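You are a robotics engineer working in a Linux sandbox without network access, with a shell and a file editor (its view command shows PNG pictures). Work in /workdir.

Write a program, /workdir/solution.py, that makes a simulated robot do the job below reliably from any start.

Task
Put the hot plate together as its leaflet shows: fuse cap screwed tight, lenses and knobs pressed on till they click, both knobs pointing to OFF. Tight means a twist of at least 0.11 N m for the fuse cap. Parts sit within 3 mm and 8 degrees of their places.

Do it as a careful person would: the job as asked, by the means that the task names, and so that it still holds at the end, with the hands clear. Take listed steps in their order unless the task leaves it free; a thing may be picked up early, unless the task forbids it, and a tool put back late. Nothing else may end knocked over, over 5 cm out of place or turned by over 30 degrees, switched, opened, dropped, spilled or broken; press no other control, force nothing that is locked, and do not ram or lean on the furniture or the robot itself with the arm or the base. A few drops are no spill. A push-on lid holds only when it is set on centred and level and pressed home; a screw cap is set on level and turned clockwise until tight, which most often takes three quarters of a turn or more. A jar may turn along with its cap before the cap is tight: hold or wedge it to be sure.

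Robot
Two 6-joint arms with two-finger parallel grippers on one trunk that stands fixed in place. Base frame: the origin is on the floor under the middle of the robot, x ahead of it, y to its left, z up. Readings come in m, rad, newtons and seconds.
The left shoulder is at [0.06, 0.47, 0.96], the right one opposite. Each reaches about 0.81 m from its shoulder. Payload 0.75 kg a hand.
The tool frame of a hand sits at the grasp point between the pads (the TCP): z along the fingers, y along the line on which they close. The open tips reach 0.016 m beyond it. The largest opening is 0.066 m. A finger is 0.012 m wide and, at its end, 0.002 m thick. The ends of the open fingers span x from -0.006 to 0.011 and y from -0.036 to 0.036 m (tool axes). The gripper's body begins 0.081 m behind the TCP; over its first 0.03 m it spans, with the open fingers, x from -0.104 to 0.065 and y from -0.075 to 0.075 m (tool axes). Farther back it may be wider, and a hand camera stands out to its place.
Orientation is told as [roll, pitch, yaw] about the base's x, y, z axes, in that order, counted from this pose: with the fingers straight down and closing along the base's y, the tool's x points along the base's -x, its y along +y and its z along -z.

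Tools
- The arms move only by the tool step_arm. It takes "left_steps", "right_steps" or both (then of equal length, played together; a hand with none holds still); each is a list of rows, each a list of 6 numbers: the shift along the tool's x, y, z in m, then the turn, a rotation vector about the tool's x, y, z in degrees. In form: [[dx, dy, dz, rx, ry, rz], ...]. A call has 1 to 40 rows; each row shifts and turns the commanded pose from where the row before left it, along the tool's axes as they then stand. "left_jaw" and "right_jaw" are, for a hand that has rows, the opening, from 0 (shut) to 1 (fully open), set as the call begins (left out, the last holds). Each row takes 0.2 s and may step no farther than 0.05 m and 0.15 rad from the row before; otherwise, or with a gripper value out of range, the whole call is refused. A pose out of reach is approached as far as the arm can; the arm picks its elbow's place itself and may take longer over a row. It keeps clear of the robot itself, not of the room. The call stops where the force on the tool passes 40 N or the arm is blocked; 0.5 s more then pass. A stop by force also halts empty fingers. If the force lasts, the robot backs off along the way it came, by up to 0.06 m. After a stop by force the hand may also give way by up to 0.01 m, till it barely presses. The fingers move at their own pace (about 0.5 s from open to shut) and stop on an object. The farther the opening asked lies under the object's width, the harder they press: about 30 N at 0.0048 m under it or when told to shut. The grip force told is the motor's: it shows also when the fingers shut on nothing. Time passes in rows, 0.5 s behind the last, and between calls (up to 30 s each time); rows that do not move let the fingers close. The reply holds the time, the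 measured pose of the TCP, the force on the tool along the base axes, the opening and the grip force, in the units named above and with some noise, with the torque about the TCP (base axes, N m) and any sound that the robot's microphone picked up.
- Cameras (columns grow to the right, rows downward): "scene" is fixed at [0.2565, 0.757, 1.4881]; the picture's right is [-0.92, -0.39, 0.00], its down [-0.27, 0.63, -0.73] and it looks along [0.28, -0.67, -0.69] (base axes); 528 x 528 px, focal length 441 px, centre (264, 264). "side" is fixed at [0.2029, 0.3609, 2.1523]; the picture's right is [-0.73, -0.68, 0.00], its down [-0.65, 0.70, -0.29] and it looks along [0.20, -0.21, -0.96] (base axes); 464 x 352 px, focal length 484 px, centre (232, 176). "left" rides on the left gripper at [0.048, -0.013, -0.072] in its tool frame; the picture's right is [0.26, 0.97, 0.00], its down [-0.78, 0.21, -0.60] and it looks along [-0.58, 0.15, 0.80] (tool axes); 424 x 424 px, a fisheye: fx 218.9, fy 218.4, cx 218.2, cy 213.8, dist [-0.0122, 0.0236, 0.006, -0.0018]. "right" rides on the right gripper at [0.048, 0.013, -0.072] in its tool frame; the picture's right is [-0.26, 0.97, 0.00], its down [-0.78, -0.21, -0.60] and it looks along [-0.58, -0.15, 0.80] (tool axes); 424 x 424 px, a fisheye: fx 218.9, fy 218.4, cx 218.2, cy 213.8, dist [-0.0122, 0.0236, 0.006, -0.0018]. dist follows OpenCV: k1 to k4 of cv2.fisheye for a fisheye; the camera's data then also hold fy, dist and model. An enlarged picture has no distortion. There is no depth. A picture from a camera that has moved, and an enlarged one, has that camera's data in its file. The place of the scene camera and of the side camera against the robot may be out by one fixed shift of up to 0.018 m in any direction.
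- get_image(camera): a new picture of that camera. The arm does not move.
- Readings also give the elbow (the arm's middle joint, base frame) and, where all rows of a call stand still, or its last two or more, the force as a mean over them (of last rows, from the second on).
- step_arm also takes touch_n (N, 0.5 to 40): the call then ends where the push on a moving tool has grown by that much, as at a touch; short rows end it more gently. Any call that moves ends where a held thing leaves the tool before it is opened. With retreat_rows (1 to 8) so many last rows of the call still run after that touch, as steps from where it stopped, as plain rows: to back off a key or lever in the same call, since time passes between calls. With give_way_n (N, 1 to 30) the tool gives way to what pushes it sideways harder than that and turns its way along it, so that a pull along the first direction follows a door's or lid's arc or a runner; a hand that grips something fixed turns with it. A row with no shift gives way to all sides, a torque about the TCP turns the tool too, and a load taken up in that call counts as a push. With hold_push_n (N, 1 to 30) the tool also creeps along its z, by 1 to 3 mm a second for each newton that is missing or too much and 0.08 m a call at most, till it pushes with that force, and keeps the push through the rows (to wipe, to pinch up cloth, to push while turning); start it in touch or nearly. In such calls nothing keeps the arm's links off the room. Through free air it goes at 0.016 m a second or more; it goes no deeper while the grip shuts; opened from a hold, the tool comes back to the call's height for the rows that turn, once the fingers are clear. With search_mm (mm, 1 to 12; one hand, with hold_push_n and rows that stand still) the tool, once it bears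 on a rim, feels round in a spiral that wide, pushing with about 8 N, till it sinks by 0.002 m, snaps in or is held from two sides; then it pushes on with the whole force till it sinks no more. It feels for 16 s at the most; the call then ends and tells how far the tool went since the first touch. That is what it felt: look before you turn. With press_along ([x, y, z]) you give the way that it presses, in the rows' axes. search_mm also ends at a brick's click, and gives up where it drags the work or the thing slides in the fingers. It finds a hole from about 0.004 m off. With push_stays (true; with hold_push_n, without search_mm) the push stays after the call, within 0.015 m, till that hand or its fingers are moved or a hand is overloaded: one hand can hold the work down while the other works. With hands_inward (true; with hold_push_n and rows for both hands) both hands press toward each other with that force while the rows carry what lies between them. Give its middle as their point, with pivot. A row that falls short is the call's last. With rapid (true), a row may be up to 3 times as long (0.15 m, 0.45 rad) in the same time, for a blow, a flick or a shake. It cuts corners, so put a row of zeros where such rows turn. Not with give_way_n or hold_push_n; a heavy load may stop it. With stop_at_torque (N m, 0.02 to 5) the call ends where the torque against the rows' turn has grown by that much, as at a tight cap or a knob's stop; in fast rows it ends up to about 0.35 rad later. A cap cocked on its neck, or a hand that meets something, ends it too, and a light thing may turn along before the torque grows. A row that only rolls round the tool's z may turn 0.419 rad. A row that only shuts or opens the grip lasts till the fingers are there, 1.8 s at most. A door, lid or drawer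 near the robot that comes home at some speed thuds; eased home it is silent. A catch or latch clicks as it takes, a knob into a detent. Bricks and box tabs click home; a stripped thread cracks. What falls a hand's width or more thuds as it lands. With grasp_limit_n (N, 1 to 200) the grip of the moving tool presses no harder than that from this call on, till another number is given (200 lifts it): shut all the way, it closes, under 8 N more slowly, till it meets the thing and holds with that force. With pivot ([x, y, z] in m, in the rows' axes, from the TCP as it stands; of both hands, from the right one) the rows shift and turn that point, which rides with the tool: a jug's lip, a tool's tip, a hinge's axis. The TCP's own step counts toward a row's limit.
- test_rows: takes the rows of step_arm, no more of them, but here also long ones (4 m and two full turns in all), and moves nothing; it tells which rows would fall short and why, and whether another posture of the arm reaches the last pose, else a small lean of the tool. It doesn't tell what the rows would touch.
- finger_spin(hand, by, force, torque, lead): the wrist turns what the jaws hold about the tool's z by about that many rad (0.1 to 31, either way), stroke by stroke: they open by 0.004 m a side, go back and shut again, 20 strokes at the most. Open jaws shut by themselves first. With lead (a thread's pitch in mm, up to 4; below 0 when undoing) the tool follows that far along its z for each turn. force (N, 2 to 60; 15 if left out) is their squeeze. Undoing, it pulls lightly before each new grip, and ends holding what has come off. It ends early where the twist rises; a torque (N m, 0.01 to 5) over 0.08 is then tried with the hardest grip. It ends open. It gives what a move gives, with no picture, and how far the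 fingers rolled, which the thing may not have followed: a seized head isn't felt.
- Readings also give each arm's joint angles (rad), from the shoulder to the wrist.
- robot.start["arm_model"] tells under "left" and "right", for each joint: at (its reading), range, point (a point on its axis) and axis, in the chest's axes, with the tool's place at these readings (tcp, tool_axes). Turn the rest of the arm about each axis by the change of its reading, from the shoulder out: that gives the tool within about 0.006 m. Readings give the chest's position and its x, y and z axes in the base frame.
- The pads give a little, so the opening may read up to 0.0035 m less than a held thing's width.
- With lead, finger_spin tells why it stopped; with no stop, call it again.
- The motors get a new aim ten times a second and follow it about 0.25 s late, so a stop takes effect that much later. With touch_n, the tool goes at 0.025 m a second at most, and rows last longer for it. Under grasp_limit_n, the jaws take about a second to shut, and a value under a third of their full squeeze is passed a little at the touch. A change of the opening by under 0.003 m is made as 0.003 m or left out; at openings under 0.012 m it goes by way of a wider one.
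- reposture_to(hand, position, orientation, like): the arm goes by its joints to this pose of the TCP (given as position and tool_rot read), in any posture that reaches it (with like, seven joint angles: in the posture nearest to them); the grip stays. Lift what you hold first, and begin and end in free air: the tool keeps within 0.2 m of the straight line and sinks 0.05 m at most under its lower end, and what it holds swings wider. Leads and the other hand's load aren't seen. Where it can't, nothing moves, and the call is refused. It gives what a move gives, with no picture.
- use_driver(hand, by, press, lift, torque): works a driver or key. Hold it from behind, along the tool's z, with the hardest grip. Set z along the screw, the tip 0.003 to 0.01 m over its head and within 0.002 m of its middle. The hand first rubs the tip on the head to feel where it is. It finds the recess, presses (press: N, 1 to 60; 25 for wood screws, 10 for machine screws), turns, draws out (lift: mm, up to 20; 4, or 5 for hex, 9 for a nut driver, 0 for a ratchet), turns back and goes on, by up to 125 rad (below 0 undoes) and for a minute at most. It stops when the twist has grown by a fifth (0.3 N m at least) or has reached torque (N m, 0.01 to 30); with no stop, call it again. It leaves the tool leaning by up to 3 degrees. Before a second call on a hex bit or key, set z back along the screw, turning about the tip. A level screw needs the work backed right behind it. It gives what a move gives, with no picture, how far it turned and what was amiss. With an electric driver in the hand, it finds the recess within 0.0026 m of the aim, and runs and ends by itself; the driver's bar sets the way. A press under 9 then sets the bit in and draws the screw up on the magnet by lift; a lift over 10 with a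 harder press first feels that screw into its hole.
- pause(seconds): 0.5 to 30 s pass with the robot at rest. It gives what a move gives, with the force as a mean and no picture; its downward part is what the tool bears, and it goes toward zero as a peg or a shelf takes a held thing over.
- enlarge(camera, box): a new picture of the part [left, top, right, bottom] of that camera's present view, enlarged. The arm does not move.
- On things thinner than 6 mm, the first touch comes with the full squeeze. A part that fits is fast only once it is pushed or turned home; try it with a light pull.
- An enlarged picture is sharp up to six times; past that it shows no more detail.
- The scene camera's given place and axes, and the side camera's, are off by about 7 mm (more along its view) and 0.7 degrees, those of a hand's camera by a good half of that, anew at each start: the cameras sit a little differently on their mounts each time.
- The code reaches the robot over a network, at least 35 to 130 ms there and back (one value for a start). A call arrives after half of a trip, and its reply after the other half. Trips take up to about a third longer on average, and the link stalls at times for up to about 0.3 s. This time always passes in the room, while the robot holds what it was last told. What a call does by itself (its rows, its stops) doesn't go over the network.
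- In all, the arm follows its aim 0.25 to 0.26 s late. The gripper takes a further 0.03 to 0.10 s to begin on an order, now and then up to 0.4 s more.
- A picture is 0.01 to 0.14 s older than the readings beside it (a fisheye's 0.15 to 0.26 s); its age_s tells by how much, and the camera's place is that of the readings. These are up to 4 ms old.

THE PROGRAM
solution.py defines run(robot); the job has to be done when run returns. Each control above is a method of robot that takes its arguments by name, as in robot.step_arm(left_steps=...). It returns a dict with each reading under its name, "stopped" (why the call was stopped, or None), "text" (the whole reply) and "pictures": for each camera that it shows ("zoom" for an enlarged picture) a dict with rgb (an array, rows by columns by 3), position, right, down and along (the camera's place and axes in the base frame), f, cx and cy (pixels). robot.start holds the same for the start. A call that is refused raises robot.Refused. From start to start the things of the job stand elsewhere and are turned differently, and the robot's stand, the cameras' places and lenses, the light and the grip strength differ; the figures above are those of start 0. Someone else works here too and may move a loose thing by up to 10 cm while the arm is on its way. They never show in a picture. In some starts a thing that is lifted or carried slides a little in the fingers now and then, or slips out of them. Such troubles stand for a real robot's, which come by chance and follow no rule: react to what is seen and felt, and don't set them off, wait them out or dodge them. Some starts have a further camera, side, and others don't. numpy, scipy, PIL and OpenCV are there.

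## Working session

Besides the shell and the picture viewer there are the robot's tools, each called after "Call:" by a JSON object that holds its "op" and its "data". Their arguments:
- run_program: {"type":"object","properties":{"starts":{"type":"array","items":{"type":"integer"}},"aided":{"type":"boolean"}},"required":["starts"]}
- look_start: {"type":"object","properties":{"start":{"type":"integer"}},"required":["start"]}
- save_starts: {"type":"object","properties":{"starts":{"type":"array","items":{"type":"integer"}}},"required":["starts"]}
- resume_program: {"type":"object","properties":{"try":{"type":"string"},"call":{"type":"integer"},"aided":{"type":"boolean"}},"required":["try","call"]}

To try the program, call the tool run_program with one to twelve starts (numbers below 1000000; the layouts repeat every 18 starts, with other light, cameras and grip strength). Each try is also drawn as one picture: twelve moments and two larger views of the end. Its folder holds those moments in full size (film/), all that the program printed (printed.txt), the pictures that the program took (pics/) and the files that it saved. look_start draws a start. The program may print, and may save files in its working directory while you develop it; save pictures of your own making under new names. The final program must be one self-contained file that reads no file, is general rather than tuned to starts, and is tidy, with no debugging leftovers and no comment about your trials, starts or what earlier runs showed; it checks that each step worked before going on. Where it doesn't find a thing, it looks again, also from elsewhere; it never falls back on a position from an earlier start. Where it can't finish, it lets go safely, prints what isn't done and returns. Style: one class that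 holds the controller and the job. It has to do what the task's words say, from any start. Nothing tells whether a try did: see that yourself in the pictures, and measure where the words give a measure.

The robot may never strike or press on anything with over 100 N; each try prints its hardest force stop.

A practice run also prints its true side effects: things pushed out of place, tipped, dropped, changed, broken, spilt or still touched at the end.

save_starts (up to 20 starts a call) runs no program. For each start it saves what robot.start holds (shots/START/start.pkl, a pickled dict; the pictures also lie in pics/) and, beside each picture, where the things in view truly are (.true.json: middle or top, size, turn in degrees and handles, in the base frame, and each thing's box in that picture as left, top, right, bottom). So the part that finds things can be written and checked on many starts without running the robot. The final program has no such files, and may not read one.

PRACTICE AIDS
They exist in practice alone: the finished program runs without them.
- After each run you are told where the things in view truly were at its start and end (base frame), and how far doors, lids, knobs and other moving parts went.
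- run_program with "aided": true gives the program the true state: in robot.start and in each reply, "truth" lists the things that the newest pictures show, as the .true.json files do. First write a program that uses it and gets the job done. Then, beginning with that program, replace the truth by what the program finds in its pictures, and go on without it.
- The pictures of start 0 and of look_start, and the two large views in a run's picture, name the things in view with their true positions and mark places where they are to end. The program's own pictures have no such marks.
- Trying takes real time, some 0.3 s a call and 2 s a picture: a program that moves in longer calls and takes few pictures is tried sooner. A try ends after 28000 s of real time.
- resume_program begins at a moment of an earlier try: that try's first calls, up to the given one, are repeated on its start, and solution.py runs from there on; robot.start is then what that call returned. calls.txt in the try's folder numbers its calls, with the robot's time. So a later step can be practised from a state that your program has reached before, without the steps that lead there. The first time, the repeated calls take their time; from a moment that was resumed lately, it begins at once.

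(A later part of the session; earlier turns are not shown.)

```bash
cd /workdir && ls && wc -l src/* *.py && cat build.sh && cat src/00_head.py src/10_geom.py src/15_shapes.py
```

```text
__pycache__
ba0.py
ba1.py
build.sh
dev.py
e0.py
e1.py
e10.py
e11.py
e2.py
e3.py
e4.py
e5.py
e6.py
e7.py
e8.py
e9.py
err0.py
exp_base.py
exp_common.py
exp_lib.py
fing.py
fit0.py
k.py
k2.py
kin0.py
lib.py
logs.py
meas.py
meas2.py
meas3.py
meas4.py
mont.py
pics
plot.py
runs
shots
show.py
solution.py
src
start0
t1.py
t2.py
t3.py
t4.py
t5.py
t6.py
tmp
vis0.py
    42 src/00_head.py
    96 src/10_geom.py
   148 src/15_shapes.py
   211 src/20_vision.py
   296 src/30_robot.py
    95 src/40_plan.py
   160 src/50_handle.py
    35 ba0.py
    41 ba1.py
   118 dev.py
     1 e0.py
    32 e1.py
    37 e10.py
    36 e11.py
    13 e2.py
    25 e3.py
    27 e4.py
    11 e5.py
    27 e6.py
    12 e7.py
    32 e8.py
    15 e9.py
    37 err0.py
    38 exp_base.py
    10 exp_common.py
    82 exp_lib.py
    46 fing.py
    67 fit0.py
    12 k.py
    11 k2.py
    25 kin0.py
  1048 lib.py
    24 logs.py
    37 meas.py
    17 meas2.py
    42 meas3.py
    12 meas4.py
    16 mont.py
    16 plot.py
    19 show.py
  1212 solution.py
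    17 t1.py
    34 t2.py
    30 t3.py
     7 t4.py
    19 t5.py
    13 t6.py
    36 vis0.py
  4437 total
#!/bin/bash
cd /workdir; cat src/[0-8]*.py > lib.py
if [ -z "$1" ]; then cat lib.py src/90_run.py > solution.py; else cat lib.py dev.py $1 > solution.py; fi
python3 -m py_compile solution.py
"""Assembles the hot plate: bowls, heating elements, fuse, fuse cap, lamp lenses, knobs.

The hand cameras measure the hot plate in every picture; a Kalman filter turns that into
the arms' true poses. Parts are found by colour and followed by fitting their outlines.
Lengths are in metres, angles in radians, and a pose is a 4 x 4 matrix in the base frame.
"""
from types import SimpleNamespace as Record

import cv2
import numpy as np
from scipy.spatial.transform import Rotation

MM, DEG = 1e-3, np.pi / 180
X, Y, Z = np.eye(3)

# The arms.
HANDS = {'left': 1, 'right': -1}
JOINTS = [0, 1, 3, 4, 5, 6]
PLAY = np.array([3., 22., 7., 3., 4., 4.]) * 1e-3       # dead band of each joint
FINE = np.array([.6, 1.2, 1.5, 3, 1.5, 5]) * 1e-3       # a joint is not corrected by less
STIFFNESS = np.array([50., 265., 300., 12., 45., 10.])  # N m per rad
FULL_OPENING = 66 * MM
TIP = np.array([4.5, 0, 16]) * MM                       # between the fingers' ends, in the tool's frame
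# Sections of a finger along the tool's z: z, least x, greatest x, thickness.
FINGER = np.array([[16, -.5, 9.5, 2], [-15, -11, 16, 16], [-40, -17, 20, 32], [-70, -17, 22, 36]]) * MM
# Straight edges of a fingertip: start, end, outward direction.
FINGER_EDGES = np.array([[(9.4, 0, 16), (-.4, 0, 16), (0, -1, 1)], [(-.4, 0, 16), (-7.45, 2, -4), (-1, -1, 0)],
                         [(9.45, 2.1, 16), (13.5, 11.05, -4), (1, 1, 1)]]) * MM

# The hot plate and its parts board, from the middle of the plate's top; x runs to the back.
PLATE_HALF = np.array([135., 200.]) * MM
BOARD, TABLE = -60 * MM, -72 * MM
BOARD_MIDDLE, BOARD_HALF = np.array([-36., 0]) * MM, np.array([180., 420.]) * MM
TABLE_FRONT = -245 * MM
WELLS = {'large': (12 * MM, 96 * MM, 65 * MM), 'small': (12 * MM, -104 * MM, 53 * MM)}
STANDS = {'large': (30 * MM, 315 * MM), 'small': (30 * MM, -315 * MM)}
FUSE_RING = (-184 * MM, 20 * MM)
ROW = -100 * MM
LAMPS = (('red lens', 160 * MM), ('green lens', -36 * MM), ('red lens', -168 * MM))
SHAFTS = (96 * MM, -104 * MM)
FUSE_HOLDER = 22 * MM
MAP_CORNER, MAP_CELL, MAP_SIZE = np.array([-.45, -.7]), 2 * MM, (450, 700)

def unit(v):
    return v / (np.linalg.norm(v, axis=-1, keepdims=True) + 1e-12)


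def pose(position=(0, 0, 0), turn=(0, 0, 0)):
    """A pose from a position and a rotation vector or matrix."""
    T = np.eye(4)
    turn = np.array(turn, float)
    T[:3, :3] = turn if turn.ndim == 2 else cv2.Rodrigues(turn)[0]
    T[:3, 3] = position
    return T


def inverse(T):
    return pose(-T[:3, :3].T @ T[:3, 3], T[:3, :3].T)


def carry(T, points):
    return np.asarray(points) @ T[:3, :3].T + T[:3, 3]


def carry_edges(T, edges):
    return carry(T, edges[0]), edges[1] @ T[:3, :3].T, edges[2] @ T[:3, :3].T


def nudge(T, step):
    """T shifted by step[:3] and turned about its own origin by step[3:], in outer axes."""
    return pose(T[:3, 3] + step[:3], cv2.Rodrigues(np.array(step[3:], float))[0] @ T[:3, :3])


def gap(T, start):
    """The step that nudges start onto T."""
    return np.r_[T[:3, 3] - start[:3, 3], Rotation.from_matrix(T[:3, :3] @ start[:3, :3].T).as_rotvec()]


def sensitivity(function, values):
    """The Jacobian of a pose that is a function of values."""
    here = function(values)
    return np.array([gap(function(values + 1e-6 * e), here) for e in np.eye(len(values))]).T / 1e-6


def raised(T, height):
    return pose(height * Z) @ T


def leaning(position, heading, tilt):
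    """A tool pose whose fingers lean from straight down by tilt toward heading."""
    return pose(position, heading * Z) @ pose(turn=(np.pi - tilt) * Y)


def wrap(angle):
    return (angle + np.pi) % (2 * np.pi) - np.pi


def ring(radius, z=0., n=24, centre=(0, 0)):
    """Points of a level circle and their outward directions."""
    a = np.arange(n) * 2 * np.pi / n
    out = np.c_[np.cos(a), np.sin(a), 0 * a]
    return radius * out + [*centre, z], out


def rectangle(centre, half, spacing, z=0.):
    """Points of a level rectangle and their outward directions."""
    points, out = [], []
    for across, along, a, b in ((X, Y, *half), (Y, X, *half[::-1])):
        for side in (-1, 1):
            for t in np.linspace(2 * MM - b, b - 2 * MM, int(2 * b / spacing)):
                points.append(np.array([*centre, z]) + side * a * across + t * along)
                out.append(side * across)
    return np.array(points), np.array(out)


def arm_forward(arm, q):
    s = arm.sense
    upper, fore = q[1] + arm.crank, q[1] + q[2]
    T = pose(arm.shoulder, s * q[0] * Z)
    T = T @ pose(arm.links[0] * (np.sin(upper) * X + np.cos(upper) * Z), fore * Y)
    T = T @ pose(arm.links[1] * Z, s * q[3] * Z) @ pose(turn=q[4] * Y)
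    return T @ pose(arm.links[2] * Z, s * q[5] * Z)


def arm_inverse(arm, T):
    """Joint angles for one tool pose or many; a pose out of reach gives a straight elbow."""
    a, b, c = arm.links
    w = T[..., :3, 3] - c * T[..., :3, 2] - arm.shoulder
    swing, level = np.arctan2(w[..., 1], w[..., 0]), np.hypot(w[..., 0], w[..., 1])
    bend = np.arccos(np.clip((level ** 2 + w[..., 2] ** 2 - a * a - b * b) / (2 * a * b), -1, 1))
    upper = np.arctan2(level, w[..., 2]) - np.arctan2(b * np.sin(bend), a + b * np.cos(bend))
    fore = Rotation.from_euler('ZY', np.stack([swing, upper + bend], -1)).as_matrix()
    R = np.swapaxes(fore, -1, -2) @ T[..., :3, :3]
    s = arm.sense
    return np.stack([s * swing, upper - arm.crank, bend + arm.crank,
                     s * np.arctan2(R[..., 1, 2], R[..., 0, 2]), np.arccos(np.clip(R[..., 2, 2], -1, 1)),
                     s * np.arctan2(R[..., 2, 1], -R[..., 2, 0])], -1)



def make_shape(kind, profile, rims, grips, tilts, **more):
    """A part's model, in mm about its own z: its half section and the circles that show as edges.

    Each of grips is (offset along the closing line, height, depth between the fingers,
    share of a leaning fingertip's dip by which it is raised).
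    """
    profile = np.array(profile, float)
    solid = np.zeros((int(profile[:, 0].max() * 10) + 12, int(profile[:, 1].max() * 10) + 12), np.uint8)
    cv2.fillPoly(solid, [np.round(profile[:, ::-1] * 10).astype(np.int32) + [4, 0]], 1)
    headings = np.arange(0, 360, 10) * DEG
    grasps = [[[leaning((height + share * 5 * abs(np.sin(tilt * DEG))) * MM * Z, heading, tilt * DEG)
                @ pose(np.array([0, offset, depth]) * MM - TIP) for heading in headings]
               for tilt in tilts] for offset, height, depth, share in grips]
    radius, height = profile.max(0) * MM
    hull = np.vstack([ring(r, z, 16)[0] for r, z in cv2.convexHull(profile.astype(np.float32))[:, 0] * MM])
    return Record(**{**dict(kind=kind, profile=profile * MM, rims=np.array(rims) * MM, radius=radius, height=height,
                            solid=cv2.erode(solid, np.ones((5, 5), np.uint8)), grasps=np.array(grasps), hull=hull,
                            blocks=[hull], middle=height / 2 * Z, keyed=False, size=None), **more})


def bowl_shape(size):
    r = WELLS[size][2] / MM + 12
    wall = np.stack([ring(radius * MM, 32 * MM)[0] for radius in (r - 4, r)], 1)
    blocks = [ring(r * MM, 24 * MM)[0], *np.concatenate([wall, np.roll(wall, 1, 0)], 1)]
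    return make_shape('bowl', [(12, 0), (r - 25, 0), (r - 13.5, 22), (r, 22), (r, 31), (r - 1, 32), (r - 3, 32),
                               (r - 4, 24), (r - 15.4, 24), (r - 25.9, 2), (12, 2)],
                      [(r, 31), (r - 15.4, 24), (r - 25.9, 2), (12, 2)],
                      [(r - 1.8, 28, 3, 1), (1.8 - r, 28, 3, 1)], range(-30, 46, 5),
                      width=4 * MM, size=size, blocks=blocks)


def element_shape(size):
    r = WELLS[size][2] / MM + 12
    hull = np.vstack([ring(r - 8, 18, 16)[0], ring(r - 8, 34, 16)[0],
                      [(r + x, y, z) for x in (7.5, 27.5) for y in (-17, 17) for z in (10, 34)]]) * MM
    turns, pitch = {'large': (3, 10 * MM), 'small': (2, 9 * MM)}[size]
    return make_shape('element', [(0, 18), (r, 18), (r, 34), (0, 34)], [], [(0, 30, 3, 1)], range(-30, 46, 5),
                      width=25 * MM, size=size, keyed=True, hull=hull, blocks=[hull], turns=turns, pitch=pitch,
                      middle=np.array([15, 0, 28]) * MM)


def make_shapes():
    any_tilt = range(-180, 180, 5)
    lens = make_shape('lens', [(0, 11), (4.5, 11), (4.5, .8), (5.35, 0), (8, 0), (8, 13.5), (6, 14.65), (3, 15.65), (0, 16)],
                      [(8, 13.5), (8, 0), (5.35, 0), (4.5, .8)], [(0, 8.5, 3, 0)], any_tilt, width=16 * MM)
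    fuse = make_shape('fuse', [(0, 0), (4.1, 0), (5, 1), (5, 8), (4.7, 8), (4.7, 40), (5, 40), (5, 47), (4.1, 48), (0, 48)],
                      [(5, 1), (5, 47)], [(0, 42, 1.5, 0)], any_tilt, width=9.5 * MM)
    cap = make_shape('cap', [(0, 20), (9.5, 20), (9.5, 0), (13.45, 0), (13.45, 24), (12.5, 25), (0, 25)],
                     [(13.45, 0), (13.45, 24), (10, 0)], [(0, 15, 6, 0)], any_tilt, width=26.5 * MM)
    knob = make_shape('knob', [(0, 0), (19, 0), (19, 4), (14.1, 4), (14.1, 19.5), (12.6, 22), (0, 22)],
                      [(19, 0), (19, 4), (14.1, 4.1), (14.1, 19.5), (12.6, 22)], [(0, 13, 4, 0)], any_tilt,
                      width=27.5 * MM, keyed=True)
    return {**{size + ' bowl': bowl_shape(size) for size in WELLS},
            **{size + ' element': element_shape(size) for size in WELLS},
            'fuse': fuse, 'fuse cap': cap, 'red lens': lens, 'green lens': lens, 'knob': knob}


def turned_edges(shape, eye):
    """The edges of a round part that are seen from eye."""
    pieces = []
    for r, z in shape.rims:
        points, out = ring(r, z, int(np.clip(r / MM * 4, 20, 64)))
        pieces.append((points, np.cross(out, Z), out))
    for (r0, z0), (r1, z1) in zip(shape.profile, shape.profile[1:]):
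        cosine = (r0 + (r1 - r0) * (eye[2] - z0) / max(z1 - z0, 1e-9)) / np.hypot(eye[0], eye[1])
        if z1 - z0 > 3 * MM and abs(cosine) < 1 and shape.kind != 'bowl':
            t = np.linspace(.1, .9, int((z1 - z0) / (1.5 * MM)))[:, None]
            for angle in np.arctan2(eye[1], eye[0]) + np.array([-1, 1]) * np.arccos(cosine):
                out = np.array([np.cos(angle), np.sin(angle), 0])
                low, high = r0 * out + z0 * Z, r1 * out + z1 * Z
                pieces.append((low + t * (high - low), unit(high - low) + 0 * t, out + 0 * t))
    points, along, out = (np.vstack(column) for column in zip(*pieces))
    steps = np.geomspace(.4 * MM, 2 * shape.radius + shape.height, 48)
    probes = (points[:, None] + unit(eye - points)[:, None] * steps[:, None]) / (.1 * MM)
    r = np.clip(np.hypot(probes[..., 0], probes[..., 1]).astype(int), 0, shape.solid.shape[0] - 1)
    z = np.clip(np.round(probes[..., 2]).astype(int) + 4, 0, shape.solid.shape[1] - 1)
    seen = ~shape.solid[r, z].any(1)
    return points[seen], along[seen], out[seen]


def element_edges(shape, eye):
    """The edges of a heating element's coil, hub, plug and spokes that are seen from eye."""
    angle = np.linspace(.1, shape.turns * 2 * np.pi - .5, 30 * shape.turns)
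    out = np.c_[np.cos(angle), np.sin(angle), 0 * angle]
    coil, along = out * (34.1 * MM + shape.pitch * angle[:, None] / (2 * np.pi)) + 30.7 * MM * Z, np.cross(Z, out)
    side = unit(np.cross(along, eye - coil))
    side *= np.sign(np.sum(side * out, 1))[:, None]
    apart = np.sum(side * out, 1) * shape.pitch > 7.4 * MM
    pieces = []
    for sign, free in ((1, angle > angle[-1] - 2 * np.pi), (-1, angle < 2 * np.pi)):
        pieces.append([column[apart | free] for column in (coil + sign * 3.45 * MM * side, along, side)])
    for points, out in (ring(11.5 * MM, 34 * MM),
                        rectangle((shape.radius + 17.6 * MM, 0), (10 * MM, 16.9 * MM), 3 * MM, 33.8 * MM)):
        pieces.append((points, np.cross(out, Z), out))
    for spoke in -ring(1, 0, 3)[1]:
        across = np.cross(Z, spoke) * np.sign(np.cross(Z, spoke) @ eye)
        r = np.r_[np.array([17, 20, 23, 26]) * MM, shape.radius - np.array([7.5, 9]) * MM][:, None]
        for offset in (26 * MM * Z - MM * across, 18 * MM * Z + MM * across):
            pieces.append((r * spoke + offset, spoke + 0 * r, across + 0 * r))
    return [np.vstack(column) for column in zip(*pieces)]


def part_edges(shape, T, view):
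    edges = element_edges if shape.kind == 'element' else turned_edges
    return carry_edges(T, edges(shape, carry(inverse(T), view.T[:3, 3])))


def tool_points(opening):
    """Points on the fingers and on the underside of the gripper's body, in the tool's frame."""
    fingers = []
    for z in np.array([16, 9, 2, -6, -15, -28, -40, -55, -70]) * MM:
        low, high, thick = (np.interp(-z, -FINGER[:, 0], column) for column in FINGER.T[1:])
        fingers += [(x, side * (opening / 2 + y), z) for x in (low, (low + high) / 2, high)
                    for y in (0, thick) for side in (-1, 1)]
    body = [(x, y, z) for x in np.linspace(-104, 65, 8) for y in np.linspace(-75, 75, 7) for z in (-81,)]
    body += [(x, y, -111) for x in (-104, 65) for y in np.linspace(-75, 75, 7)]
    body += [(x, y, -66) for x in (35, 62) for y in (-30, 0, 30)]
    return np.array(fingers), np.array(body) * MM


def cells(points):
    """Rows and columns of the height map under points of the plate's frame."""
    index = np.round((points[..., :2] - MAP_CORNER) / MAP_CELL).astype(int)
    return np.clip(index[..., 0], 0, MAP_SIZE[0] - 1), np.clip(index[..., 1], 0, MAP_SIZE[1] - 1)


def paint(levels, points):
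    """Raises the height map under the hull of the points to their top."""
    rows, columns = cells(points)
    mask = cv2.fillConvexPoly(np.zeros(MAP_SIZE, np.uint8), cv2.convexHull(np.c_[columns, rows].astype(np.int32)), 1)
    levels[mask > 0] = np.maximum(levels[mask > 0], points[:, 2].max())


def fixed_levels():
    """The height map of the table, the parts board and the bare hot plate."""
    levels = np.full(MAP_SIZE, TABLE, np.float32)
    levels[:cells(TABLE_FRONT * X)[0]] = -.15
    corners = np.array([(-1, -1), (-1, 1), (1, 1), (1, -1)])
    paint(levels, np.c_[BOARD_MIDDLE + corners * BOARD_HALF, [BOARD] * 4])
    paint(levels, np.c_[corners * PLATE_HALF, [0] * 4])
    pegs = [(4 * MM, 10 * MM, (ROW, y)) for _, y in LAMPS] + [(3 * MM, 12 * MM, (ROW, y)) for y in SHAFTS]
    pegs += [(9 * MM, 8 * MM, (ROW, FUSE_HOLDER)), (11 * MM, BOARD + 14 * MM, FUSE_RING)]
    pegs += [(WELLS[size][2] - 7 * MM, BOARD + 21 * MM, at) for size, at in STANDS.items()]
    for radius, top, centre in pegs:
        paint(levels, ring(radius, top, centre=centre)[0])
    return levels
```

```bash
cd /workdir && cat src/20_vision.py
```

```text
def make_view(picture):
    """A picture with its lens data and the camera's pose as read."""
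    axes = Rotation.from_matrix(np.array([picture['right'], picture['down'], picture['along']]).T)
    return Record(rgb=cv2.GaussianBlur(picture['rgb'].astype(np.float32), (0, 0), .6),
                  T=pose(picture['position'], axes.as_matrix()), dist=picture.get('dist'),
                  f=np.array([picture['f'], picture.get('fy', picture['f'])]),
                  c=np.array([picture['cx'], picture['cy']]) - .5, hidden=None)


def to_pixels(view, q):
    """Pixels of points that are given in the camera's own frame."""
    if view.dist is None:
        return q[..., :2] / np.maximum(q[..., 2:], 1e-4) * view.f + view.c
    r = np.hypot(q[..., 0], q[..., 1]) + 1e-12
    t = np.minimum(np.arctan2(r, q[..., 2]), 1.5)
    return q[..., :2] * (t * np.polyval([*view.dist[::-1], 1], t * t) / r)[..., None] * view.f + view.c


def project(view, points):
    return to_pixels(view, carry(inverse(view.T), points))


def rays(view, pixels):
    m = (np.asarray(pixels, float) - view.c) / view.f
    d = np.linalg.norm(m, axis=-1, keepdims=True) + 1e-12
    t = np.arctan(d)
    if view.dist is not None:
        t = d
        for _ in range(8):
            t = d / np.polyval([*view.dist[::-1], 1], t * t)
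    return np.concatenate([m / d * np.sin(t), np.cos(t)], -1) @ view.T[:3, :3].T


def on_level(view, pixels, z):
    r = rays(view, pixels)
    return view.T[:3, 3] + r * (z - view.T[2, 3]) / np.minimum(r[..., 2:], -1e-3)


def sample(image, pixels, border=np.nan):
    p = np.clip(pixels, -1e4, 1e4).astype(np.float32)
    if p.ndim == 2:
        return sample(image, p[:, None], border)[:, 0]
    return cv2.remap(image, p[..., 0], p[..., 1], cv2.INTER_LINEAR, borderValue=(border,) * 3)


def paleness(rgb):
    return .5 * np.minimum(rgb[..., 0], rgb[..., 1]) + .5 * rgb[..., 2]


def normals(view, points, along, toward):
    """Pixels of edge points and the edges' normals in the picture, on the side of toward."""
    at = project(view, points)
    t = unit(project(view, points + 1e-4 * along) - at)
    n = np.c_[-t[:, 1], t[:, 0]]
    side = np.sum(n * (project(view, points + 1e-4 * toward) - at), 1)
    return at, n * np.where(side < 0, -1, 1)[:, None]


def seek_edges(view, image, at, n, reach, least, signed=True):
    """Offsets along n from each pixel to a clear edge within reach, or nan.

    With signed, the image has to rise along n; else any change of colour counts.
    """
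    reach = np.broadcast_to(reach, len(at))[:, None]
    s = np.arange(-np.ceil(reach.max()) - 1.5, np.ceil(reach.max()) + 1.6, .5)
    where = at[:, None] + s[:, None] * n[:, None]
    profile = sample(image, where)
    if view.hidden is not None:
        profile[sample(view.hidden, where, 1.) > 0] = np.nan
    rise = profile[:, 2:] - profile[:, :-2]
    if not signed:
        rise = np.linalg.norm(rise, axis=-1)
    before, here, after, s = rise[:, :-2], rise[:, 1:-1], rise[:, 2:], s[2:-2]
    peak = (here >= before) & (here >= after) & (here > least) & (abs(s) <= reach)
    merit = np.where(peak, np.minimum(here, 4 * least + .1 * here) * np.exp(-.7 * (s / reach) ** 2), 0)
    pick = np.arange(len(at)), merit.argmax(1)
    a, b, c = before[pick], here[pick], after[pick]
    return np.where(merit[pick] > 0, s[pick[1]] + .25 * (a - c) / (a - 2 * b + c - 1e-6), np.nan)


def slopes(view, points, n, origin):
    """How far each edge moves along n in the picture for a nudge of its body about origin."""
    at = project(view, points)
    g = np.stack([np.sum((project(view, points + 1e-5 * e) - at) * n, 1) for e in (X, Y, Z)], 1) / 1e-5
    return np.c_[g, np.cross(points - origin, g)]


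def best_shift(view, image, at, n, reach, signed):
    """The shift in the picture, within reach, that lays an outline best on edges."""
    blur = max(1., reach / 20)
    image = cv2.GaussianBlur(image, (0, 0), blur).reshape(*image.shape[:2], -1)
    down, right = np.gradient(image * 5 * blur * np.where(view.hidden > 0, np.nan, 1)[..., None], axis=(0, 1))
    steps = np.arange(-int(reach / blur), int(reach / blur) + 1) * blur
    shifts = np.stack(np.meshgrid(steps, steps), -1).reshape(-1, 2)
    where = at[:, None] + shifts
    right, down = (sample(g.astype(np.float32), where).reshape(*where.shape[:2], -1) for g in (right, down))
    nx, ny = n.T[:, :, None, None]
    across, along = nx * right + ny * down, np.linalg.norm(nx * down - ny * right, axis=-1)
    rise = (across[..., 0] if signed else np.linalg.norm(across, axis=-1)) - along
    merit = np.nan_to_num(np.maximum(rise, 0) / (abs(rise) + 25), nan=.15).mean(0)
    return shifts[np.argmax(merit * (1 - .25 * np.sum(shifts ** 2, 1) / reach ** 2))]


def fit_outline(view, image, outline, start, prior, signed=True, coarse=False, least=4, finest=2.):
    """Fits a body's pose to the edges in a picture.

    outline(T) gives edge points, the edges' directions and their bright or outer sides.
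    The pose is held to start by the covariance prior.
    """
    step, spread, stiffness = np.zeros(6), prior, np.linalg.inv(prior)
    for count in range(12):
        T = nudge(start, step)
        points, along, toward = outline(T)
        at, n = normals(view, points, along, toward)
        slope = slopes(view, points, n, T[:3, 3])
        seen = sample(view.hidden, at, 1.) == 0
        doubt = 2.5 * np.sqrt(np.einsum('ij,jk,ik->i', slope, spread, slope))
        reach = np.clip(doubt, finest, 14 * view.f[0] / 220)
        found = np.full(len(at), np.nan)
        if coarse and count == 0:
            found = n @ best_shift(view, image, at, n, np.clip(np.percentile(doubt, 75), 4, 150), signed)
        elif seen.any():
            found[seen] = seek_edges(view, image, at[seen], n[seen], reach[seen], least, signed) + .18 * signed
        use = np.isfinite(found)
        J, miss, scale = slope[use], found[use], np.maximum(reach[use] / 5, .175 * finest)
        change = np.zeros(6)
        for _ in range(5):
            weight = 1 / (scale ** 2 + (miss - J @ change) ** 2) / 6
            information = J.T @ (J * weight[:, None])
            change = np.linalg.solve(information + stiffness, J.T @ (weight * miss) - stiffness @ step)
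        step = step + change
        spread = (.1 if coarse and count == 0 else .4) * spread + np.linalg.inv(information + stiffness)
        if count and reach.max(initial=0, where=seen) <= finest and abs(J @ change).max(initial=0) < .15:
            break
    return Record(T=nudge(start, step), agree=int(np.sum(abs(miss - J @ change) < .35 * finest)),
                  seen=int(seen.sum()), information=information, step=step,
                  measured=step + np.linalg.lstsq(information, stiffness @ step, rcond=1e-10)[0])


def finger_edges(hand, opening):
    """Edge points of the fingertips as the hand's camera sees them, in the tool's frame."""
    edges = []
    for side in (-1, 1):
        far = (side > 0) == (hand == 'left')
        for start, end, out in FINGER_EDGES[:2 + far]:
            for t in np.linspace(.1, .9, 14):
                point = start + t * (end - start) + opening / 2 * Y
                edges.append(np.array([point, unit(end - start), unit(out)]) * [1, side, 1])
    return np.swapaxes(edges, 0, 1)


def plate_edges(covered=()):
    """Edge points of the hot plate's top, with directions toward the cream paint."""
    points, out = rectangle((0, 0), PLATE_HALF, 6 * MM)
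    pieces = [(points, -out)] + [ring(12 * MM, 0, 28, (ROW, y)) for _, y in LAMPS]
    for size, (x, y, r) in WELLS.items():
        if size + ' bowl' not in covered:
            pieces.append(ring(r, 0, 56, (x, y)))
        if size + ' element' not in covered:
            pieces.append(rectangle((x + r + 30.3 * MM, y), (11 * MM, 20 * MM), 5 * MM))
    points, toward = (np.vstack(column) for column in zip(*pieces))
    return points, np.cross(toward, Z), toward


def plate_guesses(view, places):
    """The poses of the hot plate that suit a picture best, at the given heights."""
    cell, half = 5 * MM, 52
    x, y = np.meshgrid(np.arange(.1, 1.1, cell), np.arange(-.65, .65, cell), indexing='ij')
    points, _, toward = plate_edges()
    guesses = []
    for z in places:
        pixels = project(view, np.stack([x, y, 0 * x + z], -1))
        flat = sample(np.where(view.hidden > 0, np.nan, paleness(view.rgb)).astype(np.float32), pixels)
        grad = cv2.GaussianBlur(np.nan_to_num(np.stack(np.gradient(flat), -1)), (0, 0), 1.3)
        grad /= np.linalg.norm(grad, axis=-1, keepdims=True) + 4
        for yaw in np.arange(-30, 31, 5) * DEG:
            R = pose(turn=yaw * Z)
            stamp = np.zeros((2 * half + 1, 2 * half + 1, 2), np.float32)
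            i, j = np.round(carry(R, points)[:, :2] / cell).astype(int).T + half
            stamp[i, j] = carry(R, toward)[:, :2]
            _, score, _, (j, i) = cv2.minMaxLoc(cv2.matchTemplate(grad, stamp, cv2.TM_CCORR))
            guesses.append((score, [x[i + half, 0], y[0, j + half], z, yaw]))
    return [np.array(g) for _, g in sorted(guesses, key=lambda g: -g[0])[:8]]



def cover(mask, view, points):
    """Marks the pixels that the hull of the points hides."""
    pixels = np.clip(project(view, points), -3000, 3000)
    cv2.fillConvexPoly(mask, cv2.convexHull(np.round(pixels).astype(np.int32)), 1)
    return mask


def spread_of(T, frame, shifts, turns):
    """The covariance of T from its spreads along and about the axes of frame, in mm and degrees."""
    R = np.kron(np.eye(2), frame[:3, :3])
    R[:3, 3:] = np.cross(frame[:3, :3].T, T[:3, 3] - frame[:3, 3]).T
    return R @ np.diag(np.r_[np.ones(3) * shifts * MM, np.ones(3) * turns * DEG] ** 2) @ R.T


def pointer_angle(view, T):
    """The angle about a knob's axis from its x to its white line, or None."""
    angle = np.arange(360) * DEG
    r = np.arange(5, 10.6, .5)[:, None, None] * MM
    pixels = project(view, carry(T, r * np.c_[np.cos(angle), np.sin(angle), 0 * angle] + 22 * MM * Z))
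    light = sample(np.where(view.hidden > 0, np.nan, view.rgb.mean(2)).astype(np.float32), pixels)
    ridge = np.nan_to_num(light - np.maximum(np.roll(light, 18, 1), np.roll(light, -18, 1))).mean(0)
    near = ridge.argmax() + np.arange(-14, 15)
    weight = np.maximum(ridge[near % 360] - ridge.max() / 2, 0)
    return wrap(weight @ near / weight.sum() * DEG) if ridge.max() > 15 else None
```

```bash
cd /workdir && cat src/30_robot.py
```

```text
class Setback(Exception):
    """A step did not work out as planned."""


class Job:
    """The controller of both arms and the assembly job."""

    def __init__(self, robot):
        self.robot, self.reading, self.located = robot, robot.start, False
        self.arms = {hand: self.make_arm(hand, 4 + 21 * k) for k, hand in enumerate(HANDS)}
        # Filter state: the plate's x, y, z, yaw; for each arm its joint offsets (6), its sag (3),
        # its camera's seat (6) and what these leave unexplained at the present pose (6).
        self.local_spread = np.r_[[.7 * MM] * 3, [.12 * DEG] * 3]
        spread = np.r_[np.array([1, 1.2, 1.2, 2.5, 2.5, 2.5, .5, .5, .5]) * DEG,
                       [3.5 * MM] * 3, [.4 * DEG] * 3, self.local_spread]
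        self.state = np.zeros(46)
        self.cov = np.diag(np.r_[.02, .02, .02, 4 * DEG, spread, spread] ** 2)
        self.shapes, self.levels = make_shapes(), fixed_levels()
        self.mounted, self.parts, self.sounds = [], [], []

    # ---------------------------------------------------------------- where things truly are

    def make_arm(self, hand, first):
        start = self.robot.start
        model = start['arm_model'][hand]
        shoulder, elbow, wrist = np.array(model['point'])[[1, 3, 5]]
        upper = elbow - shoulder
        q = np.array(model['at'])[JOINTS]
        arm = Record(shoulder=shoulder + np.round(start['chest position'], 3),
                     sense=np.sign(model['axis'][0][2]), limits=np.array(model['range'])[JOINTS],
                     links=[np.linalg.norm(v) for v in (upper, wrist - elbow, model['tcp'] - wrist)],
                     crank=np.arctan2(upper @ np.cross(model['axis'][1], Z), upper[2]) - q[1],
                     q=q, aim=q.copy(), slack=PLAY / 2, held=None, parked=False,
                     offsets=slice(first, first + 6), sag=slice(first + 6, first + 9),
                     seat=slice(first + 9, first + 15), local=slice(first + 15, first + 21))
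        arm.camera = inverse(arm_forward(arm, q)) @ make_view(start['pictures'][hand]).T
        return arm

    def plate(self, state=None):
        state = self.state if state is None else state
        return pose(state[:3], state[3] * Z)

    def joint_errors(self, arm, q, state):
        lean = np.sin([q[1] + arm.crank, q[1] + q[2], q[1] + q[2] + q[4]])
        errors = state[arm.offsets].copy()
        errors[[1, 2, 4]] += state[arm.sag] * np.cumsum(lean[::-1])[::-1] / [3, 2, 1]
        return errors

    def tool(self, hand, state=None):
        """The tool's true pose."""
        arm, state = self.arms[hand], self.state if state is None else state
        return nudge(arm_forward(arm, arm.q + self.joint_errors(arm, arm.q, state)), state[arm.local])

    def camera(self, hand, state=None):
        arm, state = self.arms[hand], self.state if state is None else state
        return self.tool(hand, state) @ nudge(arm.camera, state[arm.seat])

    def joints_for(self, hand, T):
        """The joint readings at which the tool truly is at T."""
        arm = self.arms[hand]
        q = arm_inverse(arm, nudge(T, -self.state[arm.local]))
        return q - self.joint_errors(arm, q, self.state)

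    def place_of(self, part):
        for hand, arm in self.arms.items():
            if arm.held is part:
                return self.tool(hand) @ part.in_hand
        return self.plate() @ part.T

    def opening(self, hand):
        return self.reading[hand + '_grip_width']

    # ---------------------------------------------------------------- moving

    def read_joints(self, hand, reply):
        """The joint readings, refined by the finer reading of the tool's pose."""
        arm, q = self.arms[hand], np.array(reply[hand + '_joint angles'])[JOINTS]
        turn = Rotation.from_euler('xyz', reply[hand + '_tool_rot']).as_matrix() * [-1, 1, -1]
        weight = np.array([5., 5, 5, 1, 1, 1])
        J = weight[:, None] * sensitivity(lambda q: arm_forward(arm, q), q)
        miss = weight * gap(pose(reply[hand + '_position'], turn), arm_forward(arm, q))
        return q + np.linalg.solve(J.T @ J + np.eye(6), J.T @ miss)

    def take_reading(self, reply):
        self.reading = reply
        self.sounds += str(reply.get('heard', '')).replace(',', ' ').split()
        for hand, arm in self.arms.items():
            q = self.read_joints(hand, reply)
            travel = gap(arm_forward(arm, q), arm_forward(arm, arm.q))
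            keep = np.exp(-np.linalg.norm(travel * [1, 1, 1, .15, .15, .15]) / .2)
            self.state[arm.local] *= keep
            self.cov[arm.local] *= keep
            self.cov[:, arm.local] *= keep
            self.cov[arm.local, arm.local] += np.diag(self.local_spread ** 2 * (1 - keep ** 2))
            arm.q = q

    def play(self, hand, aims, opening=None, rest=0, **options):
        """Sends the arm through joint aims. Tells whether it got through them all."""
        arm, rows, before = self.arms[hand], [], self.arms[hand].q
        for start, end in zip([arm.aim, *aims], aims):
            step = gap(arm_forward(arm, end), arm_forward(arm, start))
            cuts = int(max(np.linalg.norm(step[:3]) / .047, np.linalg.norm(step[3:]) / .14)) + 1
            poses = [arm_forward(arm, q) for q in np.linspace(start, end, cuts + 1)]
            rows += [(gap(inverse(a) @ b, np.eye(4)) / [1, 1, 1, DEG, DEG, DEG]).tolist()
                     for a, b in zip(poses, poses[1:])]
            arm.aim, arm.slack = np.array(end), np.clip(arm.slack - (end - start), 0, PLAY)
        rows += [[0.] * 6] * rest
        if opening is not None:
            options[hand + '_jaw'] = float(np.clip(opening / FULL_OPENING, 0, 1))
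        for first in range(0, len(rows), 40):
            reply = self.robot.step_arm(**{hand + '_steps': rows[first:first + 40]}, **options)
            self.take_reading(reply)
            if reply['stopped'] or any('out of reach' in key for key in reply):
                arm.aim, arm.slack = arm.q.copy(), PLAY / 2
                return False
        if len(aims) == 1:
            arm.slack = np.where(arm.q - before > .002, 0, np.where(arm.q - before < -.002, PLAY, arm.slack))
        return True

    def follow(self, hand, path, least=0., **options):
        """Leads the joints along a path of readings, taking up their dead bands at each turn."""
        arm = self.arms[hand]
        aims, aim, slack = [], arm.aim, arm.slack
        for ahead in np.diff([arm.q, *path], axis=0):
            moving = abs(ahead) > least + 1e-4
            taken = moving * np.where(ahead > 0, slack, slack - PLAY)
            aim, slack = aim + moving * ahead + taken, slack - taken
            aims.append(aim)
        return self.play(hand, aims, **options)

    def straight(self, hand, start, end, stride=.03):
        """The path on which the tool goes straight from start to end."""
        step = gap(end, start)
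        cuts = int(max(np.linalg.norm(step[:3]) / stride, np.linalg.norm(step[3:]) / .1)) + 1
        return [self.joints_for(hand, nudge(start, step * (k + 1) / cuts)) for k in range(cuts)]

    def go(self, hand, T, stride=.03, **options):
        return self.follow(hand, self.straight(hand, self.tool(hand), T, stride), **options)

    def lifted(self, hand, T, level):
        """T, raised till the gripper and what it holds are above level."""
        held = self.arms[hand].held
        points = [*tool_points(FULL_OPENING)] + ([carry(held.in_hand, held.shape.hull)] if held else [])
        return raised(T, max(0., level - carry(T, np.vstack(points))[:, 2].min()))

    def travel(self, hand, T, **options):
        """Goes up, swings over everything and comes down to T; the other hand makes way."""
        arm = self.arms[hand]
        for other in HANDS:
            if other != hand and not self.arms[other].parked:
                self.park(other)
        arm.parked = False
        level = self.state[2] + self.ground()[0].max() + 18 * MM if self.located else .9
        here = self.tool(hand)
        start, end = self.lifted(hand, here, level), self.lifted(hand, T, level)
        first, last = self.joints_for(hand, start), self.joints_for(hand, end)
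        path = self.straight(hand, here, start)
        cuts = int(np.max(abs(last - first) / [.055, .07, .1, .12, .12, .12])) + 1
        for t in np.arange(1, cuts + 1) / cuts:
            q = first + t * (last - first)
            over = arm_forward(arm, q + self.joint_errors(arm, q, self.state))
            over[2, 3] = start[2, 3] + t * (end[2, 3] - start[2, 3])
            q[:5] = np.r_[self.joints_for(hand, self.lifted(hand, over, level))[:3], q[3:5]]
            q[2] = max(q[2], min(first[2], last[2], .6))
            path.append(q)
        path[-1:] = [last] + self.straight(hand, end, T)
        if not self.follow(hand, path, **options):
            raise Setback('the arm was stopped on its way')
        self.tare(hand)

    def tare(self, hand):
        """Notes that the hand hangs free, so that pushes can be reckoned from here."""
        arm = self.arms[hand]
        arm.aim = arm.q + PLAY / 2 - arm.slack

    def park(self, hand):
        self.arms[hand].parked = True
        others = {other: arm.parked for other, arm in self.arms.items()}
        for arm in self.arms.values():
            arm.parked = True
        self.travel(hand, leaning([.33, .47 * HANDS[hand], 1.02], 0, 0))
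        for other, parked in others.items():
            self.arms[other].parked = parked

    def settle(self, hand, T, tolerance=1 * MM, point=TIP, tries=8, height=1.):
        """Creeps up on T till a point of the tool is within tolerance of its place."""
        for _ in range(tries):
            miss = carry(T, point) - carry(self.tool(hand), point)
            askew = np.linalg.norm(gap(T, self.tool(hand))[3:])
            if np.linalg.norm(miss * [1, 1, height]) < tolerance and askew < 1.2 * DEG:
                return True
            self.go(hand, T, least=FINE)
        return False

    def set_opening(self, hand, opening, **options):
        self.play(hand, [], opening, rest=1, **options)

    # ---------------------------------------------------------------- looking

    def hidden_pixels(self, hand, view):
        """The pixels that the hand's own fingers may hide."""
        mask = np.zeros(view.rgb.shape[:2], np.uint8)
        tool = self.tool(hand)
        for side in (-1, 1):
            for near, far in zip(FINGER, FINGER[1:]):
                cuts = np.linspace(near, far, 4)
                for pair in zip(cuts, cuts[1:]):
                    cover(mask, view, carry(tool, [[x, side * (self.opening(hand) / 2 + y), z]
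                                                   for z, low, high, thick in pair
                                                   for x in (low, high) for y in (0, thick)]))
        doubt = np.sqrt(np.diag(self.cov)[self.arms[hand].seat][:3].max())
        size = 2 * int(min(view.f[0] * (doubt + .3 * MM) / .09, 40) + 1) + 1
        mask = cv2.dilate(mask, cv2.getStructuringElement(cv2.MORPH_ELLIPSE, (size, size)))
        if view.dist is not None:
            rows, columns = np.indices(mask.shape)
            mask[np.hypot(columns - view.c[0], rows - view.c[1]) > 1.1 * view.f[0]] = 1
        return mask.astype(np.float32)

    def picture(self, hand, about=None, radius=.03):
        """A picture from a hand's camera; with about, enlarged to a ball round that point."""
        if about is None:
            view = make_view(self.robot.get_image(camera=hand)['pictures'][hand])
        else:
            wide = make_view(self.robot.start['pictures'][hand])
            wide.T, size = self.camera(hand), wide.rgb.shape[0]
            half = np.clip(wide.f[0] * radius / np.linalg.norm(about - wide.T[:3, 3]), size / 12, size / 3)
            middle = np.clip(project(wide, about), half, size - half)
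            box = np.round(np.r_[middle - half, middle + half]).astype(int).tolist()
            view = make_view(self.robot.enlarge(camera=hand, box=box)['pictures']['zoom'])
        view.hand, view.T = hand, self.camera(hand)
        view.hidden = self.hidden_pixels(hand, view)
        return view

    def absorb(self, jacobian, step, information):
        """Kalman update by a measured nudge of a pose."""
        spread = jacobian @ self.cov @ jacobian.T
        gain = self.cov @ jacobian.T @ np.linalg.solve(information @ spread + np.eye(6), information)
        self.state = self.state + gain @ step
        self.cov = self.cov - gain @ jacobian @ self.cov
        self.cov = (self.cov + self.cov.T) / 2

    def match(self, view, body, edges, **options):
        """Fits a body's edges to a picture, beginning at the pose body(state) that the filter expects."""
        def relative(state):
            return inverse(self.camera(view.hand, state)) @ body(state) @ inverse(expected)

        expected = inverse(self.camera(view.hand)) @ body(self.state)
        jacobian, edges = sensitivity(relative, self.state), carry_edges(expected, edges)
        prior = jacobian @ self.cov @ jacobian.T + np.diag(np.r_[[.3 * MM] * 3, [.05 * DEG] * 3] ** 2)
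        fit = fit_outline(Record(**{**vars(view), 'T': np.eye(4)}), paleness(view.rgb),
                          lambda T: carry_edges(T, edges), np.eye(4), prior, **options)
        fit.good, fit.update = fit.agree >= max(20, .4 * fit.seen), (jacobian, fit.measured, fit.information)
        return fit

    def match_plate(self, view):
        hidden = view.hidden.copy()
        for part in self.parts:
            if part.done or part is self.arms[view.hand].held:
                cover(hidden, view, carry(self.place_of(part), part.shape.hull))
        return self.match(Record(**{**vars(view), 'hidden': hidden}), self.plate, plate_edges(self.mounted))

    def match_fingers(self, hand):
        """Tells the filter where the camera sees its own fingertips."""
        view = self.picture(hand, carry(self.tool(hand), [4 * MM, 0, 8 * MM]), 24 * MM)
        view.hidden = 0 * view.hidden
        fit = self.match(view, lambda state: self.tool(hand, state), finger_edges(hand, self.opening(hand)),
                         coarse=True, least=15, finest=3.)
        if fit.agree >= .7 * fit.seen > 35:
            self.absorb(*fit.update)
            return True
        return False

    def look(self, hand, about=None, radius=.03):
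        """A picture whose pose, and with it the filter, is set right by the hot plate in it."""
        view = self.picture(hand, about, radius)
        match = self.match_plate(view)
        if match.good:
            self.absorb(*match.update)
        view.T, view.anchored = self.camera(hand), match.good
        return view

    def find_plate(self, view):
        """Searches a whole picture for the hot plate."""
        before, tried = self.state.copy(), []
        for guess in plate_guesses(view, np.arange(.72, .91, .03)):
            self.state[:4] = guess
            tried.append((self.match_plate(view), guess))
        match, guess = max(tried, key=lambda t: t[0].agree)
        if match.agree < max(80, .55 * match.seen):
            self.state = before
            return False
        self.state[:4], self.located = guess, True
        self.absorb(*match.update)
        return True
```

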